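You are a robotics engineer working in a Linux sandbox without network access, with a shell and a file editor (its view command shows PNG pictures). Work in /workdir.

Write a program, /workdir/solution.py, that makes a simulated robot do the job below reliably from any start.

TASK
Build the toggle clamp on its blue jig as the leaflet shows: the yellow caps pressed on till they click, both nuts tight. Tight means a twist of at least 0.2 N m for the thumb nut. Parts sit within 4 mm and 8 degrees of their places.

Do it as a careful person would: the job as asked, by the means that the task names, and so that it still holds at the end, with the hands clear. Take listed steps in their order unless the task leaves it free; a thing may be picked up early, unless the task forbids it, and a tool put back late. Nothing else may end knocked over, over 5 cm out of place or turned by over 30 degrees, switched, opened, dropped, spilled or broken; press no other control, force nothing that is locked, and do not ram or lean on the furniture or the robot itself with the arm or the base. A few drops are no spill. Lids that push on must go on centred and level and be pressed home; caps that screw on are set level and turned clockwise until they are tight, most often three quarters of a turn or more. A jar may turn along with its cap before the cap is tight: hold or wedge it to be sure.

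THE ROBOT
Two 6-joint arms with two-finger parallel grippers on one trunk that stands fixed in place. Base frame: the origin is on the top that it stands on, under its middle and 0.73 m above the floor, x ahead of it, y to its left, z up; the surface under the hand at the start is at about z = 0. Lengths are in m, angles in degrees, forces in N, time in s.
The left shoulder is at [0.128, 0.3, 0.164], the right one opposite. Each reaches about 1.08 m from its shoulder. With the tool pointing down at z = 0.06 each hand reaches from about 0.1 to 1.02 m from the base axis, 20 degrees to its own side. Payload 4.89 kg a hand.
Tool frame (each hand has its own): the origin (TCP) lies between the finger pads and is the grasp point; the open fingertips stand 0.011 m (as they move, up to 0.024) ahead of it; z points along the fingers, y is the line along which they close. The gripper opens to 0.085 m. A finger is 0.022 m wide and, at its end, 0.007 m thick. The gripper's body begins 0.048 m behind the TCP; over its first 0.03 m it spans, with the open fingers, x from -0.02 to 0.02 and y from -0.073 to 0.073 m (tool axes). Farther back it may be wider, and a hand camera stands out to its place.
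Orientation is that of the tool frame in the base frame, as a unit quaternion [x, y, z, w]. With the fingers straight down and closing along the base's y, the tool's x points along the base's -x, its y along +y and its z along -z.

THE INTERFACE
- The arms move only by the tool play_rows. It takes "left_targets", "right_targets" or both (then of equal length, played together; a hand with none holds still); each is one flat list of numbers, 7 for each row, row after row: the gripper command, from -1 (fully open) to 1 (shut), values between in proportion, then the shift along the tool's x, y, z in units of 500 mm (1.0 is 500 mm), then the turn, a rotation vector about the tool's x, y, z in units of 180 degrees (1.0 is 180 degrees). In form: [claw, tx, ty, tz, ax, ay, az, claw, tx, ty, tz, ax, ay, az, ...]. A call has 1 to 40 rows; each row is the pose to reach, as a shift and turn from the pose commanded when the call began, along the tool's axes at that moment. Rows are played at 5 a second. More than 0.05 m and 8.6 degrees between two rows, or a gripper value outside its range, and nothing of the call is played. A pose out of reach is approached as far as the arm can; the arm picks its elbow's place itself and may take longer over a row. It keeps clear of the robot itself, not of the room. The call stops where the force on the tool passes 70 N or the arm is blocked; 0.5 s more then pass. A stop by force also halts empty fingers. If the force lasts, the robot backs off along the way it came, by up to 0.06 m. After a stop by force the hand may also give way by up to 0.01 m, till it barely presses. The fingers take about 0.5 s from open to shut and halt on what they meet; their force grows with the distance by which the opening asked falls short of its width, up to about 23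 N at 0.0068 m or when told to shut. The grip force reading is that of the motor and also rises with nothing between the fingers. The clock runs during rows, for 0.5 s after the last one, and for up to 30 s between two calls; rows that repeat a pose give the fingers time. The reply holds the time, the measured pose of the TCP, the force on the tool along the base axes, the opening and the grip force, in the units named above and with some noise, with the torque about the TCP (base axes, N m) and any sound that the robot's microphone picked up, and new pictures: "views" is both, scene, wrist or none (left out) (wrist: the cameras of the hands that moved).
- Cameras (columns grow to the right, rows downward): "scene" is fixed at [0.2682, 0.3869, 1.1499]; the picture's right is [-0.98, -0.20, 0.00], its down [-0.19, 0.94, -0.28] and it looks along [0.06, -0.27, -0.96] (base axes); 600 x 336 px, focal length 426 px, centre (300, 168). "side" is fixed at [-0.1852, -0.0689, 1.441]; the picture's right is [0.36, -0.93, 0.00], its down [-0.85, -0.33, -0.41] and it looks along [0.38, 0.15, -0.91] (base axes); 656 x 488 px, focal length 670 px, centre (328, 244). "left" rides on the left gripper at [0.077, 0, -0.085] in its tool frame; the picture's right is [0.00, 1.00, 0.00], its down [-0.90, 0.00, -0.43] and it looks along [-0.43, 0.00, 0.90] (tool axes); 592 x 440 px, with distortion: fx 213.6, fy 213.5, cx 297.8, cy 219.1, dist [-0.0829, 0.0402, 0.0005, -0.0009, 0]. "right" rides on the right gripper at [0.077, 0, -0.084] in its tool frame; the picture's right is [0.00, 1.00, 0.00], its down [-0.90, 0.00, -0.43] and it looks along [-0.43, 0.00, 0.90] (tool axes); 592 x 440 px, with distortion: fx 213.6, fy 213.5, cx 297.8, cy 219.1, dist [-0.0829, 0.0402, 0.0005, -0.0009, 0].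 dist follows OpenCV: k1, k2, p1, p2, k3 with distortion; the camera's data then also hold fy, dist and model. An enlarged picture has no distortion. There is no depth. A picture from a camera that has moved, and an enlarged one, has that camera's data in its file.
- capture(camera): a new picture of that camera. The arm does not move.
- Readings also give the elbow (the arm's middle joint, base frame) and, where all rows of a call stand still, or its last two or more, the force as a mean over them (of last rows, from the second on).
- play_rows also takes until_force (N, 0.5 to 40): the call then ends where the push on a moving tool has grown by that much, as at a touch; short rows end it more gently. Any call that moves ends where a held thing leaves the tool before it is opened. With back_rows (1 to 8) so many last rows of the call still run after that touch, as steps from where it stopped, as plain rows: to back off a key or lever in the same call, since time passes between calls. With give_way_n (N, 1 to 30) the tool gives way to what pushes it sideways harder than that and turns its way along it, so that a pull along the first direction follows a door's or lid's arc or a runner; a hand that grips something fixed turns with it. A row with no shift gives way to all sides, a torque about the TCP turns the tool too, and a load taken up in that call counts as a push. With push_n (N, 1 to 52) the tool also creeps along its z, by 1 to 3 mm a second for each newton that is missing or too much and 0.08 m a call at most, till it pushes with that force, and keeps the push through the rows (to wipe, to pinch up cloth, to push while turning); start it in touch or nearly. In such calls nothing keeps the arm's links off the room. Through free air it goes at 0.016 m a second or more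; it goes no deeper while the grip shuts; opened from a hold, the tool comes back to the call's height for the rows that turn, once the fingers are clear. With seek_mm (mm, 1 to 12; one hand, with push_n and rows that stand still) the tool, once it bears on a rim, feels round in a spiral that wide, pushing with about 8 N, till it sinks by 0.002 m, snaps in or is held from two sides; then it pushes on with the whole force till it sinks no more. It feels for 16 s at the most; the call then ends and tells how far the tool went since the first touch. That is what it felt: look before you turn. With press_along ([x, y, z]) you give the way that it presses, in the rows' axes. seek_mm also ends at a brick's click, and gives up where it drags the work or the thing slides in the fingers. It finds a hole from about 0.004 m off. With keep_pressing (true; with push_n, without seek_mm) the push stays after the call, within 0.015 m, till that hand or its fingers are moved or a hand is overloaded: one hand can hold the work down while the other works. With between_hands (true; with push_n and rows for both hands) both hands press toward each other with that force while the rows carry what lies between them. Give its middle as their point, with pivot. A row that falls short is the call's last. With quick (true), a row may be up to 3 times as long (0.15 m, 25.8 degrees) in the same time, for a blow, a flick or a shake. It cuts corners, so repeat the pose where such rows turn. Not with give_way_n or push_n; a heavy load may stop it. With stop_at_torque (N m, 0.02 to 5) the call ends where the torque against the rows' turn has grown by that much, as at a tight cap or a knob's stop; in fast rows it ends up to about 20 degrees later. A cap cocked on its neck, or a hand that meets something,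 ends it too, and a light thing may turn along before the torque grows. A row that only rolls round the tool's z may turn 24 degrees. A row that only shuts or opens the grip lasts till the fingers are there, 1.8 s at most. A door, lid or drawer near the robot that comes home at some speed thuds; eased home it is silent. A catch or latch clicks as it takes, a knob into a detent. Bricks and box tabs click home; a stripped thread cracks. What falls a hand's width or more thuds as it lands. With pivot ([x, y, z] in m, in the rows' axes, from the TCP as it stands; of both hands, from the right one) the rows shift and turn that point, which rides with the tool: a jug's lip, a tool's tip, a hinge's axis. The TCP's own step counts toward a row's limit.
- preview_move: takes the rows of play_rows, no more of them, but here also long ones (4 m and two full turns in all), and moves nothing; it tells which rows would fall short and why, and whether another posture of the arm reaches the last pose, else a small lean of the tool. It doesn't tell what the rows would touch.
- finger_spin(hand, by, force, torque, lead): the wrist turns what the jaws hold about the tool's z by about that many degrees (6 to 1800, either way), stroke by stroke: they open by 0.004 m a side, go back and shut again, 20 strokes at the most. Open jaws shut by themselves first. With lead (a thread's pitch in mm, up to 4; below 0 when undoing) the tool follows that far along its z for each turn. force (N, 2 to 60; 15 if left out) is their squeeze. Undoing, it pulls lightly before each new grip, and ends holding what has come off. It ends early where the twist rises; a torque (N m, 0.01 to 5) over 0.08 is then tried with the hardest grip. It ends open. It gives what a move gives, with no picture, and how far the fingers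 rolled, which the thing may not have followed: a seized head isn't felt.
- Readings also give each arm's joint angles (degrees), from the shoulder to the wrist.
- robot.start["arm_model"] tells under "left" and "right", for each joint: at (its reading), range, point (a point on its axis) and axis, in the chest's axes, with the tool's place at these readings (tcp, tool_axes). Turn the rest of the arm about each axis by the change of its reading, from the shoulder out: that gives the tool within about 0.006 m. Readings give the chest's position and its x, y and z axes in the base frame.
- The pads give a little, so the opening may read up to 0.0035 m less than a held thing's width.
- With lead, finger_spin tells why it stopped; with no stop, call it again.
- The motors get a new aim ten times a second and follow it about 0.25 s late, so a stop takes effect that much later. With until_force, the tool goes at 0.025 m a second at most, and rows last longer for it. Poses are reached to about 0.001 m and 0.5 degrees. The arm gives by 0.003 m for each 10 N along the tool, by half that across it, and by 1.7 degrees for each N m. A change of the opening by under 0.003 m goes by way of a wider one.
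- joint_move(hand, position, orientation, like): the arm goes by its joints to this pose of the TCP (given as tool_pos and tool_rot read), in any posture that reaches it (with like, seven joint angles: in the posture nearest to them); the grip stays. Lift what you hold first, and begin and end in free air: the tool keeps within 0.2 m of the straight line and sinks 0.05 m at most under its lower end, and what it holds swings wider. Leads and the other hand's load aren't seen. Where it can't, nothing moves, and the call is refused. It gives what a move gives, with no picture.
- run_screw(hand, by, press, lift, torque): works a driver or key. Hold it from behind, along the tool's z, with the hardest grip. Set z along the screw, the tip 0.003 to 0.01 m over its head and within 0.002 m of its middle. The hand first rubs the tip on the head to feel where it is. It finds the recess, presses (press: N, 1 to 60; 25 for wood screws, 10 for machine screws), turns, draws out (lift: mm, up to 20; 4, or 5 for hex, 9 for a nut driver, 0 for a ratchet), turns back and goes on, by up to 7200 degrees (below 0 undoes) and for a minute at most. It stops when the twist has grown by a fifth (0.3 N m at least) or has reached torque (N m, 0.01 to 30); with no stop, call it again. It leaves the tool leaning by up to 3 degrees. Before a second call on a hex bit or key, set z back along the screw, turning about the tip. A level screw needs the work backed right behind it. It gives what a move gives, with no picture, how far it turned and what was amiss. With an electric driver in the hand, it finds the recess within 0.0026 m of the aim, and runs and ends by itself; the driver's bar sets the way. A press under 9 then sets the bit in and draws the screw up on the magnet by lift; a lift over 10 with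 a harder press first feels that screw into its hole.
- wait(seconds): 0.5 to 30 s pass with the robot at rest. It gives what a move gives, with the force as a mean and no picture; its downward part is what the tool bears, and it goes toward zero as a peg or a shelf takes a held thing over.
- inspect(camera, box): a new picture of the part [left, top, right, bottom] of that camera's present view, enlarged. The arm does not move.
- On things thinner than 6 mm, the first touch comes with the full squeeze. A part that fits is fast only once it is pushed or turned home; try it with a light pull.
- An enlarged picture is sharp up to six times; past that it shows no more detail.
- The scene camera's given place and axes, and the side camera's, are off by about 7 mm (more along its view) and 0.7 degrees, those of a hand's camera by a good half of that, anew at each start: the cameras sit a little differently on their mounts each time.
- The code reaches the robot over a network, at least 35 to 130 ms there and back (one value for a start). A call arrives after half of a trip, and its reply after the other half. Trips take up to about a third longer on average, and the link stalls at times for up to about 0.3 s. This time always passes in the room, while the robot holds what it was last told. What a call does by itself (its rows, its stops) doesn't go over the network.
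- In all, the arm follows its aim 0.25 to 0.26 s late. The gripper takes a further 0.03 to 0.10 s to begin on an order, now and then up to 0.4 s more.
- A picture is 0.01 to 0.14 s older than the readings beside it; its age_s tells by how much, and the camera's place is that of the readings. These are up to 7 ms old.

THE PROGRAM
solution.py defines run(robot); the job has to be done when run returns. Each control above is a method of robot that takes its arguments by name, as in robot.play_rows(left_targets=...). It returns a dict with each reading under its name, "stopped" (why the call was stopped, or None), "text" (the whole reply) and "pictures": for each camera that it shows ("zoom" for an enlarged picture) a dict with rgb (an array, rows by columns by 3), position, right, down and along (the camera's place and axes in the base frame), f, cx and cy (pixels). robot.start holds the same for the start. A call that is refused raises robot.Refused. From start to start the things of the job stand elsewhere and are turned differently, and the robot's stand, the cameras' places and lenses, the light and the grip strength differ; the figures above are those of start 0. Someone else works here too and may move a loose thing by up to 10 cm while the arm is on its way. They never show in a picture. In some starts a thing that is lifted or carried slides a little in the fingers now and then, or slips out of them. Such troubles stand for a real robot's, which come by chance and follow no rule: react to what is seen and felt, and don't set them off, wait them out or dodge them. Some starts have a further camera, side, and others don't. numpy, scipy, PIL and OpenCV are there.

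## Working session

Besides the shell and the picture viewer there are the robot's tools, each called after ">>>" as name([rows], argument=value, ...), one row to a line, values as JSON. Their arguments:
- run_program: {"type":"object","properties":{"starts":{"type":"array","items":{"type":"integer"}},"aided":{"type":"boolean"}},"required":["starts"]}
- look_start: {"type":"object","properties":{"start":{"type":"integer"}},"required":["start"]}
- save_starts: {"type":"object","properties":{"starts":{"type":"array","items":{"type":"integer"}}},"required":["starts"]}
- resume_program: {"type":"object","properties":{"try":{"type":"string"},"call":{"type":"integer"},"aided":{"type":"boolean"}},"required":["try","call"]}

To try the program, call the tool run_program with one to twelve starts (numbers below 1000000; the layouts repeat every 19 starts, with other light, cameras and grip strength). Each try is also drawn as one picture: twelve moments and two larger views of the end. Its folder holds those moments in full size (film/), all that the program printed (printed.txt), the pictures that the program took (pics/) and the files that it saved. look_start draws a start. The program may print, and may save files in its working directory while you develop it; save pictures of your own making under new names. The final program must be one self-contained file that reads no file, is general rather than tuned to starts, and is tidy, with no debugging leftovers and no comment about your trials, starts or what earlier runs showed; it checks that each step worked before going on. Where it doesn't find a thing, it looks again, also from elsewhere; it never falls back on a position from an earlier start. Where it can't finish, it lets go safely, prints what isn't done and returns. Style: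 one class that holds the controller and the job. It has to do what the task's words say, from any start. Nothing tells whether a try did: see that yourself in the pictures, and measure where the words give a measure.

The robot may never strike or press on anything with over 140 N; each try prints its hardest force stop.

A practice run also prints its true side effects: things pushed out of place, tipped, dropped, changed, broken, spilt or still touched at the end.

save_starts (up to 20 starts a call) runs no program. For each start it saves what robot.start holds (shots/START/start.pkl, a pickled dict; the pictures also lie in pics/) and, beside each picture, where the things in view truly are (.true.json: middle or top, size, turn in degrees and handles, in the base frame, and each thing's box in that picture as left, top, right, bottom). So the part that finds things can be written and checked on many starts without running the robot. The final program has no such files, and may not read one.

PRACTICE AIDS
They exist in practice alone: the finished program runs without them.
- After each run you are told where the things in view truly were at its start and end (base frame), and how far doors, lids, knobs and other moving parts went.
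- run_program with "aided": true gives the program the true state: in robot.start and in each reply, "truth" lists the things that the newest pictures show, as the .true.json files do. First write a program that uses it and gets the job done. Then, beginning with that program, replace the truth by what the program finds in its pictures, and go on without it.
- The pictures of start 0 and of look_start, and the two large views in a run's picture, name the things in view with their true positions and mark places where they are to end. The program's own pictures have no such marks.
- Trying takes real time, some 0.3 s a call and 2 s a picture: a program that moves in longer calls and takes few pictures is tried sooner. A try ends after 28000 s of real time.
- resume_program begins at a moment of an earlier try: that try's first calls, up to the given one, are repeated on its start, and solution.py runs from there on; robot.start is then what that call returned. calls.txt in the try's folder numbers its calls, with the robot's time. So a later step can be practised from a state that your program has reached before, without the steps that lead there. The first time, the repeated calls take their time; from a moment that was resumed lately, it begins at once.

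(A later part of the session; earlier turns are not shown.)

```bash
cd /workdir; cat dev/p1_geom.py dev/p2_parts.py
```

```text
"""Builds the toggle clamp on its jig. Lengths are in mm, angles in degrees, poses are 4x4 matrices."""
import functools
import itertools
from types import SimpleNamespace as Record

import cv2
import numpy as np
from scipy.spatial.distance import cdist
from scipy.spatial.transform import Rotation

X, Y, Z = np.eye(3)


# ---------------------------------------------------------------- poses

def shift(x=0.0, y=0.0, z=0.0):
    pose = np.eye(4)
    pose[:3, 3] = x, y, z
    return pose


def turn(vector, about=(0, 0, 0)):
    """The turn by a rotation vector round a point."""
    pose = np.eye(4)
    pose[:3, :3] = Rotation.from_rotvec(np.array(vector, float), degrees=True).as_matrix()
    pose[:3, 3] = about - pose[:3, :3] @ about
    return pose


def inverse(pose):
    back = np.eye(4)
    back[:3, :3] = pose[:3, :3].T
    back[:3, 3] = -pose[:3, :3].T @ pose[:3, 3]
    return back


def apply(pose, points):
    return np.asarray(points) @ pose[:3, :3].T + pose[:3, 3]


def rotation_vector(pose):
    return Rotation.from_matrix(pose[:3, :3]).as_rotvec(degrees=True)


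def unit(vectors):
    return vectors / np.maximum(np.linalg.norm(vectors, axis=-1, keepdims=True), 1e-9)


def length(vector):
    return float(np.linalg.norm(vector))


def angle_between(a, b):
    return float(np.degrees(np.arctan2(length(np.cross(a, b)), np.dot(a, b))))


def heading(vector):
    return float(np.degrees(np.arctan2(vector[1], vector[0])))


def wrap(angle):
    return (angle + 180) % 360 - 180


def ramp(value, low, high):
    return np.clip((value - low) / (high - low), 0, 1)


def placed_at(pose, point):
    """The pose's orientation at another point."""
    moved = pose.copy()
    moved[:3, 3] = point
    return moved


# ---------------------------------------------------------------- shapes

def circle(centre, radius):
    angles = np.linspace(0, 2 * np.pi, 40, endpoint=False)
    return np.asarray(centre, float) + radius * np.c_[np.cos(angles), np.sin(angles)]


def rounded(corners, radii):
    """A polygon with filleted corners."""
    corners = np.asarray(corners, float)
    points = []
    for before, corner, after, radius in zip(np.roll(corners, 1, 0), corners, np.roll(corners, -1, 0),
                                             np.broadcast_to(radii, len(corners))):
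        if radius == 0:
            points.append(corner)
            continue
        a, b = unit(before - corner), unit(after - corner)
        half = np.arccos(a @ b) / 2
        centre = corner + unit(a + b) * radius / np.sin(half)
        first, last = (heading(corner + side * radius / np.tan(half) - centre) for side in (a, b))
        angles = np.radians(first + wrap(last - first) * np.linspace(0, 1, 10))
        points.extend(centre + radius * np.c_[np.cos(angles), np.sin(angles)])
    return np.array(points)


def rectangle(x0, x1, y0, y1, radii=0):
    return rounded([(x0, y0), (x1, y0), (x1, y1), (x0, y1)], radii)


def bar(joints, width, round_ends=True):
    """The outline of a flat bar along a line of joints, rounded outside each bend."""
    joints, half = np.array(joints, float), width / 2
    ways = unit(np.diff(joints, axis=0))
    if round_ends:
        joints[[0, -1]] += half * np.array([-ways[0], ways[-1]])
    into, out = np.vstack([ways[:1], ways]), np.vstack([ways, ways[-1:]])
    mitres = half * (into + out)[:, ::-1] * [1, -1] / (1 + (into * out).sum(1))[:, None]
    bends = np.sign(into[:, 0] * out[:, 1] - into[:, 1] * out[:, 0])
    right, left = half * (bends > 0), half * (bends < 0)
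    right[[0, -1]] = left[[0, -1]] = 0.999 * half * round_ends
    return rounded(np.vstack([joints + mitres, (joints - mitres)[::-1]]), np.r_[right, left[::-1]])


def resample(outline, spacing):
    """Evenly spaced points on a closed outline, and its direction at each."""
    closed = np.vstack([outline, outline[:1]])
    along = np.r_[0, np.cumsum(np.linalg.norm(np.diff(closed, axis=0), axis=1))]
    count = max(14, int(along[-1] / spacing))
    at = (np.arange(count) + 0.5) * along[-1] / count

    def points(distances):
        return np.stack([np.interp(distances % along[-1], along, column) for column in closed.T], 1)
    return points(at), unit(points(at + 0.4) - points(at - 0.4))


def prism(outline, z0, z1, holes=(), rims=(0.4, 1.0), sides=0.7, frame=np.eye(4), spacing=2.0):
    """An extruded outline. rims and sides tell how well its lower and upper rim and its side edges show."""
    low, high = np.r_[outline.min(0), z0], np.r_[outline.max(0), z1]
    mask = np.zeros(np.ceil((high - low)[1::-1] * 4).astype(int) + 1, np.uint8)
    rings = [outline] + [circle(centre, radius) for centre, radius in holes]
    for ring, value in zip(rings, [1] + [0] * len(holes)):
        cv2.fillPoly(mask, [np.round((ring - low[:2]) * 64).astype(np.int32)], value, shift=4)
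    mask = cv2.erode(mask, np.ones((3, 3), np.uint8), borderValue=0)
    edges = [np.zeros((0, 7))]
    for ring in rings:
        points, ways = resample(ring, spacing if ring is outline else spacing / 2)
        for z, weight in zip((z0, z1), rims):
            if weight:
                level = np.ones((len(points), 1))
                edges.append(np.c_[apply(frame, np.c_[points, z * level]),
                                   np.c_[ways, 0 * level] @ frame[:3, :3].T, weight * level])
    return Record(outline=outline, low=low, high=high, mask=mask > 0, frame=frame, back=inverse(frame),
                  edges=np.vstack(edges), sides=sides)


def pin(centre, radius, z0, z1, chamfer, sides=0.7):
    """A round pin with a chamfered tip."""
    return [prism(circle(centre, radius), z0, z1 - chamfer, rims=(0, 0.5), sides=sides),
            prism(circle(centre, radius - chamfer), z1 - chamfer, z1, rims=(0, 0.5), sides=0)]


def hidden(solids, pose, points, eye):
    """Which of the points a body at this pose hides from the eye."""
    result = np.zeros(len(points), bool)
    back = inverse(pose)
    for solid in solids:
        if solid.high[2] - solid.low[2] < 1:
            continue
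        start = apply(solid.back @ back, points)
        way = apply(solid.back @ back, eye) - start
        way[np.abs(way) < 1e-6] = 1e-6
        a, b = (solid.low + 0.2 - start) / way, (solid.high - 0.2 - start) / way
        enter, leave = np.maximum(np.minimum(a, b).max(1), 0), np.minimum(np.maximum(a, b).min(1), 1)
        meet = np.flatnonzero((enter < leave) & ~result)
        steps = enter[meet, None] + (leave - enter)[meet, None] * np.linspace(0, 1, 14)
        cells = ((start[meet, None, :2] + steps[..., None] * way[meet, None, :2] - solid.low[:2]) * 4 + 0.5).astype(int)
        result[meet] = solid.mask[cells[..., 1], cells[..., 0]].any(1)
    return result


def all_edges(solids, eye):
    """Rows of point, direction and weight: the rims, and the side edges that stand out from this eye."""
    edges = []
    for solid in solids:
        edges.append(solid.edges)
        if solid.sides:
            ways = np.roll(solid.outline, -1, 0) - solid.outline
            sight = apply(solid.back, eye)[:2] - solid.outline
            facing = ways[:, 0] * sight[:, 1] > ways[:, 1] * sight[:, 0]
            height = solid.high[2] - solid.low[2]
            count = max(1, int(height / 3))
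            levels = solid.low[2] + (np.arange(count) + 0.5) * height / count
            points = [(*corner, z) for corner in solid.outline[facing != np.roll(facing, 1)] for z in levels]
            if points:
                edges.append(np.c_[apply(solid.frame, points),
                                   np.tile([*solid.frame[:3, 2], solid.sides], (len(points), 1))])
    return np.vstack(edges)


# ---------------------------------------------------------------- the kit
# Parts are drawn as they lie in the finished clamp: the origin is the left stud, z = 0 is a part's underside.

LEFT_STUD, RIGHT_STUD, ARM_PIN, LINK_PIN = np.array([(0.0, 0.0), (75.0, 0.0), (22.0, 30.0), (62.0, 42.0)])
ARM_END, HANDLE_END = np.array([(-79.2, 68.9), (147.5, 118.9)])
BORE = 4.25
BOARD_TOP, JIG_TOP = 10.0, 25.0


def painted(colour, solid):
    solid.colour = colour
    return solid


def body_points(solid, spacing):
    """Points all over a solid's surface, and points well inside it."""
    low, high = solid.low, solid.high
    depth = cv2.distanceTransform(np.pad(solid.mask, 1).astype(np.uint8), cv2.DIST_L2, 3)[1:-1, 1:-1] / 4
    rows, columns = np.mgrid[spacing * 2:len(depth):spacing * 4, spacing * 2:depth.shape[1]:spacing * 4]
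    grid, depth = np.c_[columns.ravel(), rows.ravel()] / 4 + low[:2], depth[rows, columns].ravel()
    rim = resample(solid.outline, spacing)[0]
    layers = [(rim, z) for z in np.linspace(low[2], high[2], 2 + int((high[2] - low[2]) / spacing))]
    layers += [(grid[depth > 0], low[2]), (grid[depth > 0], high[2])]
    inner = grid[depth > min(2.5, depth.max() / 2)]
    return (apply(solid.frame, np.vstack([np.c_[flat, np.full(len(flat), z)] for flat, z in layers])),
            apply(solid.frame, np.c_[inner, np.full(len(inner), 0.3 * low[2] + 0.7 * high[2])]))


def shape(name, solids, period=360, rests=(), grips=(), spacing=2):
    """A rigid thing. It looks the same when turned by period (0: round); rests are the tilts it may lie at."""
    surfaces, probes = [], {}
    for solid in solids:
        surface, inner = body_points(solid, spacing)
        surfaces.append(surface)
        if hasattr(solid, "colour"):
            probes[solid.colour] = np.vstack([probes.get(solid.colour, np.zeros((0, 3))), inner])
    points = np.vstack(surfaces)
    centre = (points.min(0) + points.max(0)) / 2
    return Record(name=name, solids=solids, period=period, points=points, probes=probes, centre=centre,
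                  radius=np.linalg.norm(points - centre, axis=1).max(), grips=grips,
                  rests=[np.eye(4)] + [turn(rest) for rest in rests])


def grip(point, along, width, depth, fits=True):
    """Jaws shut on a width round a point, camera along a heading, tips depth past it. fits: good for fitting."""
    frame = shift(*point) @ turn(along * Z) @ turn(180 * X)
    return Record(frame=frame, width=width, depth=depth, fits=fits)


def flat(point):
    return np.r_[point, 0.0]


def jig_shape():
    outlines = [rectangle(-16, 91, -42, 13), bar([ARM_END, LEFT_STUD, ARM_PIN], 18), bar([RIGHT_STUD, LINK_PIN], 18),
                bar([ARM_PIN, LINK_PIN, HANDLE_END], 18), rectangle(-25, 45, 109, 121)]
    marks = [prism(outline, 0.3, 0.3, rims=(0, 1), sides=0, spacing=3) for outline in outlines]
    for mark in marks:
        for other in outlines:
            if other is not mark.outline:
                mark.edges = mark.edges[[cv2.pointPolygonTest(other.astype(np.float32), tuple(edge[:2]), True) < -1
                                         for edge in mark.edges]]
    plate = prism(rectangle(-104.4, 164.3, -59.5, 134.3, 9.8), BOARD_TOP - JIG_TOP, 0, rims=(0, 0.4), sides=0, spacing=8)
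    posts = [(-19.45, -25, 3, 9), (94.45, -25, 3, 9), (-8, -45.35, 3, 9), (83, -45.35, 3, 9), (40, 16.3, 3, 4.7),
             (86, 16.3, 3, 4.7), (-72.2, 46.4, 3, 12), (-55.9, 65.1, 3, 12), (50.15, 38.35, 3, 11), (73.8, 45.6, 3, 11),
             (22, 30, 5.7, 4.2), (62, 42, 5.7, 5), (-64, 55.8, 7, 5), (138.5, 110.6, 7, 14.8)]
    return shape("jig", [painted("blue", plate)] + marks + [prism(circle((x, y), radius), 0, top, rims=(0, 0), sides=0)
                                                            for x, y, radius, top in posts], spacing=3)


def foot_shape():
    plate = prism(rectangle(-15.9, 90.9, -36.3, 12.9, (0, 0, 8, 8)), 0, 4.9)
    plate.edges = plate.edges[plate.edges[:, 1] > -36]
    flange = prism(rectangle(-15.9, 90.9, 0, 28, (0, 0, 1.5, 1.5)), 35.9, 41.9, rims=(1, 1), frame=turn(90 * X),
                   holes=[((3, 17), 3.4), ((72, 17), 3.4)])
    studs = pin(LEFT_STUD, 3.95, 5, 45, 1.1) + pin(RIGHT_STUD, 3.95, 5, 45, 1.1)
    return shape("foot", [painted("steel", plate), flange] + studs, rests=[90 * X, -161 * X],
                 grips=[grip((x, -38.9, 18), 0, 6, 9) for x in (37.5, 25, 50)])


def arm_shape():
    way = unit(ARM_END)
    bolt = shift(*(ARM_END - 1.2 * way), 6.3) @ turn((heading(way) + 90) * Z) @ turn(90 * Y)
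    solids = [painted("black", prism(bar([ARM_END, LEFT_STUD, ARM_PIN], 18), 0, 12, holes=[(LEFT_STUD, BORE)])),
              *pin(ARM_PIN, 3.9, 12, 30.7, 1.35), prism(circle((0, 0), 2.9), -15.8, 23.6, rims=(0.3, 0), sides=0.3, frame=bolt),
              prism(circle((0, 0), 5), 23.6, 36.2, rims=(0.3, 0.3), sides=0.3, frame=bolt)]
    return shape("arm", solids, rests=[154 * flat(way)],
                 grips=[grip((*(along * way), 6), heading(-way), 18, 4.3) for along in (38, 50, 62)])


def link_shape():
    way, middle = unit(LINK_PIN - RIGHT_STUD), (LINK_PIN + RIGHT_STUD) / 2
    solids = [painted("yellow", prism(bar([RIGHT_STUD, LINK_PIN], 18), 0, 12, holes=[(RIGHT_STUD, BORE)])),
              *pin(LINK_PIN, 3.9, 12, 30.7, 1.35)]
    return shape("link", solids, rests=[90 * flat(way), -90 * flat(way), 160 * np.cross(Z, flat(way))],
                 grips=[grip((*(middle - back * way), 6), heading(-way), 18, 4.3) for back in (2, 7)]
                 + [grip((*middle, 6), heading(way) + 90, 62, 4.3, fits=False)])


def handle_shape():
    way = unit(HANDLE_END - LINK_PIN)
    neck = shift(*LINK_PIN) @ turn(heading(way) * Z)
    plate = prism(bar([ARM_PIN, LINK_PIN, LINK_PIN + 38 * way], 18), 2, 12, holes=[(ARM_PIN, BORE), (LINK_PIN, BORE)])
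    plate.edges = plate.edges[(plate.edges[:, :2] - LINK_PIN) @ way < 27]
    sleeve = prism(rectangle(28.2, 114.9, -10.8, 10.8, 3.5), 2.5, 11.3, rims=(0.4, 0.6), sides=0, frame=neck)
    return shape("handle", [painted("steel", plate), painted("red", sleeve)], rests=[180 * X, 90 * flat(way)],
                 grips=[grip((*(LINK_PIN + along * way), 7), heading(-way), 21.7, 4.8) for along in (34, 44)])


def strap_shape():
    holes = [(LEFT_STUD, 4.35), (RIGHT_STUD, 4.35)]
    solids = [painted("steel", prism(bar([LEFT_STUD, RIGHT_STUD], 19), 10.5, 16.5, holes=holes, rims=(0.6, 1)))]
    solids += [prism(circle(hole[0], 8.4), 0, 10.5, holes=[hole], rims=(0.5, 0)) for hole in holes]
    return shape("strap", solids, period=180, rests=[8 * Y, 180 * X, 90 * X],
                 grips=[grip((x, 0, 13.5), 0, 19, 6) for x in (42, 33)])


def cap_shape():
    solids = [prism(circle((0, 0), 8), 0, 11, holes=[((0, 0), 4.1)], rims=(0.6, 0), spacing=1.2),
              prism(circle((0, 0), 8), 9, 11, rims=(0, 1), sides=0, spacing=1.2),
              painted("yellow", prism(circle((0, 0), 6), 11, 12.5, rims=(0, 0.4), sides=0, spacing=1.2))]
    return shape("cap", solids, period=0, rests=[90 * X, 180 * X, 45 * X], grips=[grip((0, 0, 6), 0, 16, 4.3)])


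def nut_shape():
    solids = [painted("yellow", prism(circle((0, 0), 12.85), 3.7, 14, holes=[((0, 0), BORE)], spacing=1.5)),
              prism(circle((0, 0), 8), 0, 3.7, holes=[((0, 0), 4.8)], rims=(0.7, 0), spacing=1.5)]
    return shape("nut", solids, period=0, rests=[25 * X, 50 * X, 90 * X, 180 * X], grips=[grip((0, 0, 9), 0, 26, 5.5)])


def tip_reach(opening):
    """How far the fingertips stand ahead of the TCP."""
    return np.sqrt(57 ** 2 - (opening / 2 - 5.5) ** 2) - 32.85


@functools.lru_cache(maxsize=None)
def gripper_shape(opening):
    """The fingers, their links and the palm in the tool frame, for an opening in whole mm."""
    tip, inner = tip_reach(opening), opening / 2
    upright = np.array([[0, 0, 1, 0], [1, 0, 0, 0], [0, 1, 0, 0], [0, 0, 0, 1.0]])
    pieces = [(rectangle(inner, inner + 7, tip - 38, tip), 11), (rectangle(inner + 6, inner + 13.5, tip - 38, tip - 6), 8),
              (np.array([(inner - 0.5, tip - 38), (inner + 15, tip - 37), (inner + 31, tip - 44),
                         (max(inner + 31, 62), -75), (1, -75), (1, -55)]), 20), (rectangle(0, 37, -85, -48), 20)]
    return shape("gripper", [prism(outline * [side, 1], -half, half, rims=(0, 0), sides=0, frame=upright)
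                             for outline, half in pieces for side in (1, -1)], spacing=3)
```

```bash
cd /workdir; cat dev/p3_vision.py dev/p4_reach.py
```

```text
# ---------------------------------------------------------------- seeing
# A view holds an undistorted picture, its camera's pose, and the gripper that stands in front of it.

def project(view, points):
    local = apply(inverse(view.camera), points)
    depth = np.maximum(local[..., 2:], 1.0)
    return local[..., :2] / depth * view.f + view.centre, depth[..., 0]


def on_level(view, pixels, z):
    """Where the rays through these pixels meet the height z."""
    rays = np.c_[(np.asarray(pixels, float) - view.centre) / view.f, np.ones(len(pixels))] @ view.camera[:3, :3].T
    eye = view.camera[:3, 3]
    return eye + rays * (z - eye[2]) / np.minimum(rays[:, 2:], -0.3)


def toward_camera(view, part, pose, rise):
    """The pose moved along the line of sight, so that it rises by that much."""
    way = view.camera[:3, 3] - apply(pose, part.centre)
    return shift(*way / way[2] * rise) @ pose


def smoothed(view, step):
    if step not in view.cache:
        view.cache[step] = cv2.GaussianBlur(view.rgb.astype(np.float32), (0, 0), 0.65 * step)
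    return view.cache[step]


def sample(image, pixels):
    pixels = pixels.astype(np.float32)
    return cv2.remap(image, pixels[..., 0], pixels[..., 1], cv2.INTER_LINEAR, borderMode=cv2.BORDER_REPLICATE)


def open_pixels(view):
    """1 where the picture shows the room, 0 at its rim and on the gripper."""
    if "open" not in view.cache:
        height, width = view.rgb.shape[:2]
        mask = np.zeros((height, width), np.uint8)
        mask[2:-2, 2:-2] = 1
        for solid in view.gripper.solids:
            corners = [(*corner, z) for corner in solid.outline for z in (solid.low[2], solid.high[2])]
            pixels = project(view, apply(view.tool @ solid.frame, corners))[0]
            cv2.fillConvexPoly(mask, cv2.convexHull(np.clip(pixels, -9000, 9000).astype(np.int32)), 0)
        view.cache["open"] = cv2.erode(mask, np.ones((7, 7), np.uint8)).astype(np.float32)
    return view.cache["open"]


def in_sight(view, points, bodies):
    """Which points lie in the picture with neither the gripper nor one of the bodies before them."""
    pixels = project(view, points)[0]
    seen = (pixels > 3).all(1) & (pixels < np.array(view.rgb.shape[1::-1]) - 4).all(1)
    for part, pose in [(view.gripper, view.tool), *bodies]:
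        if seen.any():
            seen[seen] = ~hidden(part.solids, pose, points[seen], view.camera[:3, 3])
    return seen


def visible_edges(view, part, pose, others=()):
    """The part's edges that this view shows, and their share of those that an open view would show."""
    eye = view.camera[:3, 3]
    edges = all_edges(part.solids, apply(inverse(pose), eye))
    edges = edges[~hidden(part.solids, pose, apply(pose, edges[:, :3]), eye)]
    seen = in_sight(view, apply(pose, edges[:, :3]), others)
    return edges[seen], edges[seen, 6].sum() / edges[:, 6].sum()


def nearest_edges(view, pose, edges, reach):
    """Searches across each model edge, reach mm to either side, for an edge in the picture."""
    points = apply(pose, edges[:, :3])
    pixels, depth = project(view, points)
    ways = unit(project(view, points + 0.1 * edges[:, 3:6] @ pose[:3, :3].T)[0] - pixels)
    normals = ways[:, ::-1] * [1, -1]
    scale = view.f / np.median(depth)
    span = min(max(1.3, reach * scale), 40)
    step = max(1, int(span / 7))
    count = int(np.ceil(span / step)) + 2
    across = np.arange(-count, count + 1) * step
    line = pixels[:, None] + normals[:, None] * across[:, None]
    profile = sum(sample(smoothed(view, step), line + ways[:, None] * aside * step) for aside in (-1.5, 0, 1.5)) / 3
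    slope = np.linalg.norm(profile[:, 2:] - profile[:, :-2], axis=2) / 2
    before, peak, after = slope[:, :-2], slope[:, 1:-1], slope[:, 2:]
    offsets = across[2:-2] + step * np.clip(0.5 * (before - after) / np.minimum(before - 2 * peak + after, -1e-6), -1, 1)
    contrast = np.where((peak >= before) & (peak > after), peak, 0)
    best = np.arange(len(edges)), (contrast / (contrast + 10) * np.exp(-0.8 * (offsets / span) ** 2)).argmax(1)
    slant = np.c_[normals, -(normals * (pixels - view.centre)).sum(1) / view.f] * (view.f / scale / depth)[:, None]
    return Record(points=points, offset=offsets[best] / scale, contrast=contrast[best], weight=edges[:, 6],
                  across=slant @ view.camera[:3, :3].T, reach=span / scale, pixel=1 / scale)


def motion_rows(found, pivot):
    """How a shift and a turn about the pivot move the model across its edges in the picture."""
    return np.c_[found.across, np.radians(np.cross(found.points - pivot, found.across))]


def solve_robustly(rows, founds, stiffness, pull):
    """The step that best closes the gaps between model and picture, with outliers set aside."""
    offsets = np.concatenate([found.offset for found in founds])
    trust = np.concatenate([found.weight * found.contrast / (found.contrast + 8) / max(0.3, found.pixel) ** 2
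                            for found in founds])
    spread = np.concatenate([np.full(len(found.offset), 0.5 * found.reach) for found in founds])
    step = np.zeros(rows.shape[1])
    for _ in range(4):
        weighted = rows.T * trust / (1 + ((offsets - rows @ step) / spread) ** 2) ** 2
        step = np.linalg.solve(weighted @ rows + stiffness, weighted @ offsets + pull)
    return step


def refine(part, pose, views, reaches, slack=(20, 20, 20, 30, 30, 30), others=()):
    """Moves the model onto the edges in the views. slack: how far it may be off, along and about its own axes."""
    axes = np.kron(np.eye(2), pose[:3, :3])
    prior = axes @ np.diag(1 / np.array(slack, float) ** 2) @ axes.T
    first, edges = pose, None
    for index, reach in enumerate(reaches):
        if index % 3 == 0:
            edges = [visible_edges(view, part, pose, others)[0] for view in views]
        founds = [nearest_edges(view, pose, seen, reach) for view, seen in zip(views, edges) if len(seen) > 8]
        if not founds:
            break
        pivot = apply(pose, part.centre)
        strayed = np.r_[apply(first, part.centre) - pivot, rotation_vector(first @ inverse(pose))]
        damping = np.diag([0.3, 0.3, 0.3, 0.05, 0.05, 0.05]) * min(reach, 2)
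        step = solve_robustly(np.vstack([motion_rows(found, pivot) for found in founds]), founds,
                              prior + damping, prior @ strayed)
        pose = shift(*step[:3]) @ turn(step[3:], pivot) @ pose
    return pose


def edge_support(part, pose, view, others=()):
    """The share of the model's visible edges that the picture bears out, overall and in the worst direction."""
    edges, share = visible_edges(view, part, pose, others)
    if len(edges) <= 8:
        return 0.0
    found = nearest_edges(view, pose, edges, 0.6)
    near = np.exp(-0.5 * (found.offset / max(0.3, 0.6 * found.pixel)) ** 2)
    borne = near * found.contrast ** 2 / (found.contrast ** 2 + 3 ** 2)
    normals = unit(found.across @ view.camera[:3, :2])
    worst = min(np.average(borne, weights=found.weight * (normals @ way) ** 4 + 1e-6) for way in circle((0, 0), 1)[:20:2])
    return float(np.average(borne, weights=found.weight) + worst) / 2 * min(1.0, share / 0.3)


def colour_support(part, pose, view, others=()):
    """How well the picture has the part's plain colours where the part should be, 0 to 1."""
    support, image = 1.0, smoothed(view, 1)
    for colour, probes in part.probes.items():
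        points = apply(pose, probes[::1 + len(probes) // 150])
        points = points[in_sight(view, points, others)]
        if len(points) < 3:
            support *= 0.8
            continue
        pixels, depth = project(view, points[None])
        steps = np.eye(2) * 0.8 * view.f / np.median(depth)
        texture = np.linalg.norm([sample(image, pixels + step) - sample(image, pixels - step) for step in steps], axis=(0, 3))
        red, green, blue = sample(image, pixels)[0].T
        top = np.maximum(np.maximum(red, green), blue) + 10
        shade = top / (np.percentile(image[::8, ::8].max(2), 70) + 10)
        yellow, scarlet = ramp((np.minimum(red, green) - blue) / top, 0.12, 0.26), ramp((red - green) / top, 0.3, 0.45)
        azure = ramp((blue - red) / top, 0.15, 0.28)
        match = {"yellow": yellow * (1 - scarlet), "red": scarlet, "blue": azure,
                 "black": (1 - yellow) * (1 - scarlet) * ramp(shade, 0.85, 0.6),
                 "steel": (1 - ramp((np.minimum(red, green) - blue) / top, 0.25, 0.4)) * (1 - scarlet)
                 * (1 - ramp((blue - red) / top, 0.25, 0.4)) * ramp(shade, 0.2, 0.35)}[colour]
        support *= min(1.0, float(match.mean()) / 0.65) * ramp(np.median(texture), 60, 18)
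    return support


def likeness(part, pose, view, others=()):
    return edge_support(part, pose, view, others) * colour_support(part, pose, view, others)


def edge_maps(view, window, cell, z):
    """Maps of a level window of the room, one for each of 8 edge directions: how clearly such an edge shows."""
    key = (*window, cell, z)
    if key not in view.cache:
        x0, y0, columns, rows = window
        ys, xs = (np.mgrid[:2 * rows, :2 * columns] - 0.5) * cell / 2
        pixels, depth = project(view, np.dstack([xs + x0, ys + y0, np.full(xs.shape, z)]))
        image = sample(smoothed(view, max(1, int(cell / 2 * view.f / np.median(depth)))), pixels)
        dx, dy = (cv2.Sobel(image, cv2.CV_32F, *order) / 8 for order in ((1, 0), (0, 1)))
        xx, yy, xy = (dx * dx).sum(2), (dy * dy).sum(2), (dx * dy).sum(2)
        power, shown = xx + yy + 1e-6, sample(open_pixels(view), pixels) > 0.5
        clear = np.sqrt(power) / (np.sqrt(power) + 3)
        maps = []
        for angle in np.arange(8) * np.pi / 8:
            c, s = np.float32([np.cos(angle), np.sin(angle)])
            response = np.where(shown, clear * ((xx * s * s + yy * c * c - 2 * xy * s * c) / power) ** 4, 0.15)
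            maps.append((255 * cv2.dilate(response, np.ones((2, 2), np.uint8))[1::2, 1::2]).astype(np.uint16))
        view.cache[key] = maps
    return view.cache[key]


def match_outline(view, part, rest, level, cell, count, towards=Z):
    """The best few poses of a part that lies at this tilt on this level, found by sliding its outline about."""
    height, width = view.rgb.shape[:2]
    corners = on_level(view, [(0, 0), (width, 0), (0, height), (width, height)], level)[:, :2]
    low = corners.min(0) // cell * cell
    columns, rows = ((corners.max(0) - low) // cell).astype(int)
    lying = rest @ shift(*-part.centre)
    lying = shift(z=level - apply(lying, part.points)[:, 2].min()) @ lying
    period = part.period if abs(rest[2, 2]) > 0.999 else 360
    margin = int(part.radius / cell) + 2
    best, best_yaw, padded = np.zeros((rows, columns), np.float32), np.zeros((rows, columns)), {}
    sight = None
    for yaw in np.arange(0, max(period, 1), min(15, np.degrees(1.8 * cell / part.radius))):
        pose = turn(yaw * Z) @ lying
        if sight is None or angle_between(sight, pose[:3, :3].T @ towards) > 10:
            sight = pose[:3, :3].T @ towards
            edges = all_edges(part.solids, part.centre + 1000 * sight)
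            edges = edges[~hidden(part.solids, np.eye(4), edges[:, :3], part.centre + 1000 * sight)]
            edges = edges[np.abs(edges[:, 3:6] @ pose[2, :3]) < 0.8]
            share = np.cumsum(edges[:, 6] ** 2)
            edges = edges[np.searchsorted(share, (np.arange(90) + 0.5) * share[-1] / 90)]
        points, ways = apply(pose, edges[:, :3]), edges[:, 3:6] @ pose[:3, :3].T
        ways = ways - towards * ways[:, 2:] / towards[2]
        levels = np.round(points[:, 2] / 4) * 4
        points = points + towards * ((levels - points[:, 2]) / towards[2])[:, None]
        total = np.zeros((rows, columns), np.uint16)
        for (column, row), z, way in zip(np.round(points[:, :2] / cell).astype(int) + margin, levels, ways):
            key = z, round(heading(way) / 22.5) % 8
            if key not in padded:
                padded[key] = np.pad(edge_maps(view, (*low, columns, rows), cell, z)[key[1]], margin, constant_values=38)
            total += padded[key][row:row + rows, column:column + columns]
        best_yaw[total > best] = yaw
        np.maximum(best, total, out=best)
    peaks = np.argwhere(best == cv2.dilate(best, np.ones((7, 7), np.uint8)))
    poses = []
    for row, column in peaks[np.argsort(-best[tuple(peaks.T)])][:12 * count]:
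        pose = shift(*(low + cell * np.array([column, row]))) @ turn(best_yaw[row, column] * Z) @ lying
        if colour_support(part, pose, view) > 0.4:
            poses.append(pose)
        if len(poses) == count:
            break
    return poses


def calibrate_camera(jig, pose, views):
    """Fits the level jig's pose and the error of the camera's mount together. Returns both."""
    mount, first = inverse(views[0].nominal) @ views[0].camera, pose
    prior = np.diag(1 / np.array([20, 20, 0.005, 0.001, 0.001, 5, 6, 6, 6, 1, 1, 1]) ** 2)
    for reach in (12, 10, 8, 6, 5, 4, 3, 2, 1.5, 1, 0.7, 0.5, 0.5):
        pivot, founds, rows = apply(pose, jig.centre), [], []
        for view in views:
            edges = visible_edges(view, jig, pose)[0]
            if len(edges) > 8:
                founds.append(nearest_edges(view, pose, edges, reach))
                camera_rows = motion_rows(founds[-1], view.camera[:3, 3]) @ np.kron(np.eye(2), view.camera[:3, :3])
                rows.append(np.c_[motion_rows(founds[-1], pivot), -camera_rows])
        if not founds:
            break
        strayed = np.r_[apply(first, jig.centre) - pivot, rotation_vector(first @ inverse(pose)),
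                        -mount[:3, 3], -rotation_vector(mount)]
        step = solve_robustly(np.vstack(rows), founds, prior, prior @ strayed)
        pose = shift(*step[:3]) @ turn(step[3:6], pivot) @ pose
        mount = mount @ shift(*step[6:9]) @ turn(step[9:])
        for view in views:
            view.camera = view.nominal @ mount
            view.cache.pop("open", None)
    return pose, mount


# ---------------------------------------------------------------- reaching

def arm_figures(model, chest):
    """The lengths of an arm, from the robot's own description of it."""
    points, axes = 1000 * (np.array(model["point"]) + chest), np.array(model["axis"])
    tcp = 1000 * (np.array(model["tcp"]) + chest)

    def span(a, b):
        return length(np.cross(points[b] - points[a], axes[1]))
    offset = (points[5] - points[0]) @ axes[1]
    return Record(base=points[0], side=np.sign(offset), offset=abs(offset), upper=span(1, 3), fore=span(3, 4),
                  wrist=abs((points[6] - points[5]) @ axes[5]), hand=abs((tcp - points[5]) @ axes[6]))


def posture(arm, tool):
    """The arm's elbow-up posture for a tool pose, or None where there is none."""
    wrist = tool[:3, 3] - arm.hand * tool[:3, 2]
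    radius = length((wrist - arm.base)[:2])
    if radius < arm.offset + 25:
        return None
    bearing = heading(wrist - arm.base) - arm.side * np.degrees(np.arcsin(arm.offset / radius))
    ahead = np.array([np.cos(np.radians(bearing)), np.sin(np.radians(bearing)), 0])
    aside = np.array([-ahead[1], ahead[0], 0])
    link = np.cross(tool[:3, 2], aside)
    if length(link) < 0.35:
        return None
    link = unit(link)
    out, up = (wrist - arm.wrist * link - arm.base) @ np.array([ahead, Z]).T
    bend = np.arccos(np.clip((out ** 2 + up ** 2 - arm.upper ** 2 - arm.fore ** 2) / (2 * arm.upper * arm.fore), -1, 1))
    if not 12 < np.degrees(bend) < 160:
        return None
    lean = np.arctan2(out, up) - np.arctan2(arm.fore * np.sin(bend), arm.upper + arm.fore * np.cos(bend))
    roll = np.degrees(np.arctan2(np.cross(-link, tool[:3, 0]) @ tool[:3, 2], -link @ tool[:3, 0]))
    return Record(bearing=bearing, roll=roll, wrist=wrist, link=link, inward=arm.side * aside,
                  elbow=arm.base + arm.upper * (np.sin(lean) * ahead + np.cos(lean) * Z),
                  knuckle=arm.base + out * ahead + up * Z)


def spheres(*capsules):
    """Rows of centre and radius that fill the capsules."""
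    return np.vstack([np.c_[np.linspace(a, b, count), np.full(count, radius)] for a, b, radius, count in capsules])


def arm_spheres(arm, tool, joints):
    """The arm as three sets of spheres: base to elbow, the forearm, and the wrist with the hand."""
    base, inward, elbow, knuckle = arm.base, joints.inward, joints.elbow, joints.knuckle
    inner = spheres((base - 140 * Z, base - 110 * Z, 74, 2), (base - 70 * Z, base + 15 * Z, 62, 4),
                    (base, base + 150 * inward, 62, 6), (base + 138 * inward, elbow + 138 * inward, 56, 13),
                    (elbow + 150 * inward, elbow, 62, 5))
    middle = spheres((elbow + 7 * inward, knuckle + 7 * inward, 48, 12), (knuckle, knuckle + 145 * inward, 46, 5))
    fixtures = apply(tool, [(0, 0, -85), (0, -50, -55), (0, 50, -55), (55, 0, -100), (82, 0, -90), (-48, 0, -85)])
    outer = spheres((knuckle + arm.offset * inward, joints.wrist + 20 * joints.link, 44, 4),
                    (joints.wrist - 15 * tool[:3, 2], fixtures[0], 42, 7), (fixtures[1], fixtures[2], 24, 4),
                    (fixtures[3], fixtures[4], 22, 2), (fixtures[5], fixtures[5], 26, 1), (tool[:3, 3], tool[:3, 3], 24, 1))
    return inner, middle, outer


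def gap(first, second):
    return float((cdist(first[:, :3], second[:, :3]) - first[:, 3:] - second[:, 3]).min())


def straight(start, end, step, turn_step=7.0, pivot=(0, 0, 0)):
    """Poses along a straight line, the start left out. The turn is about the pivot, given in the tool frame."""
    way, spin = apply(end, pivot) - apply(start, pivot), rotation_vector(end @ inverse(start))
    count = max(1, int(np.ceil(max(length(way) / step, length(spin) / turn_step))))
    return [shift(*(way * part)) @ turn(spin * part, apply(start, pivot)) @ start for part in np.arange(1, count + 1) / count]


def sweep(arm, start, end):
    """Poses along an arc round the arm's base, with the hand turning the way that its last joint allows."""
    first, last = posture(arm, start), posture(arm, end)
    if first is None or last is None:
        return straight(start, end, 40)
    yaw = wrap(last.bearing - first.bearing) - (last.roll - first.roll)
    rest = rotation_vector(inverse(start) @ turn(-yaw * Z) @ end)
    a, b = start[:3, 3] - arm.base, end[:3, 3] - arm.base
    swing = wrap(heading(b) - heading(a))
    b = apply(turn(-swing * Z), b)
    distance = length(b - a) + np.radians(abs(swing)) * max(length(a[:2]), length(b[:2]))
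    count = max(1, int(np.ceil(max(distance / 44, (abs(yaw) + length(rest)) / 8))))
    return [placed_at(turn(yaw * part * Z) @ start @ turn(rest * part), arm.base + apply(turn(swing * part * Z), a + (b - a) * part))
            for part in np.arange(1, count + 1) / count]


def hand_down(point, yaw=0.0, pitch=0.0):
    """The tool pointing down at a point; at yaw 0 its camera looks ahead, and pitch turns the camera downward."""
    return shift(*point) @ turn(yaw * Z) @ turn((180 + pitch) * Y)


def hand_gap(points, width, opening):
    """The least distance from points in the tool frame to a hand that shuts from an opening to a width."""
    tip, half = tip_reach(width), opening / 2
    boxes = [(-11, 11, width / 2, half + 7, tip), (-8, 8, width / 2, half + 13.5, tip - 6),
             (-20, 20, 0, max(half + 31, 62), tip - 38), (-75, 104, 0, 30, -66), (-46, 46, 0, 46, -72)]
    x, y, z = points[:, 0], np.abs(points[:, 1]), points[:, 2]
    return min(np.maximum.reduce([x0 - x, x - x1, y0 - y, y - y1, z - end]).min(initial=50) for x0, x1, y0, y1, end in boxes)


def alike(part, pose):
    """The poses in which the part looks the same."""
    return [pose @ turn(angle * Z, part.centre) for angle in range(0, 360, part.period or 30)]


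def apart(part, first, second):
    """How far the part has to move at most from one pose to the other."""
    if part.period == 0:
        axis = part.centre + part.radius * np.array([Z, -Z])
        return np.linalg.norm(apply(first, axis) - apply(second, axis), axis=1).max()
    points = part.points[::20]
    return min(np.linalg.norm(apply(first, points) - apply(pose, points), axis=1).max() for pose in alike(part, second))


def holds(part, fitting):
    """The ways to hold a part, the handiest first. Each has the part's pose in the tool frame."""
    ways = []
    for (rank, grip), flip, pitch, slide, shy in itertools.product(
            enumerate(part.grips), (0, 180) if part.period else (0,), range(-30, 31, 15) if fitting else range(-180, 180, 15),
            (0, 7, -7), (0, 2, 3.5)):
        if grip.fits or not fitting:
            tool = grip.frame @ turn(flip * Z) @ turn(pitch * Y) @ shift(slide, 0, grip.depth - shy - tip_reach(grip.width))
            cost = rank + flip / 120 + fitting * abs(pitch) / 4 + abs(slide) / 2.5 + shy ** 2 / 1.5
            ways.append(Record(held=inverse(tool), width=grip.width, cost=cost))
    return sorted(ways, key=lambda way: way.cost)
```

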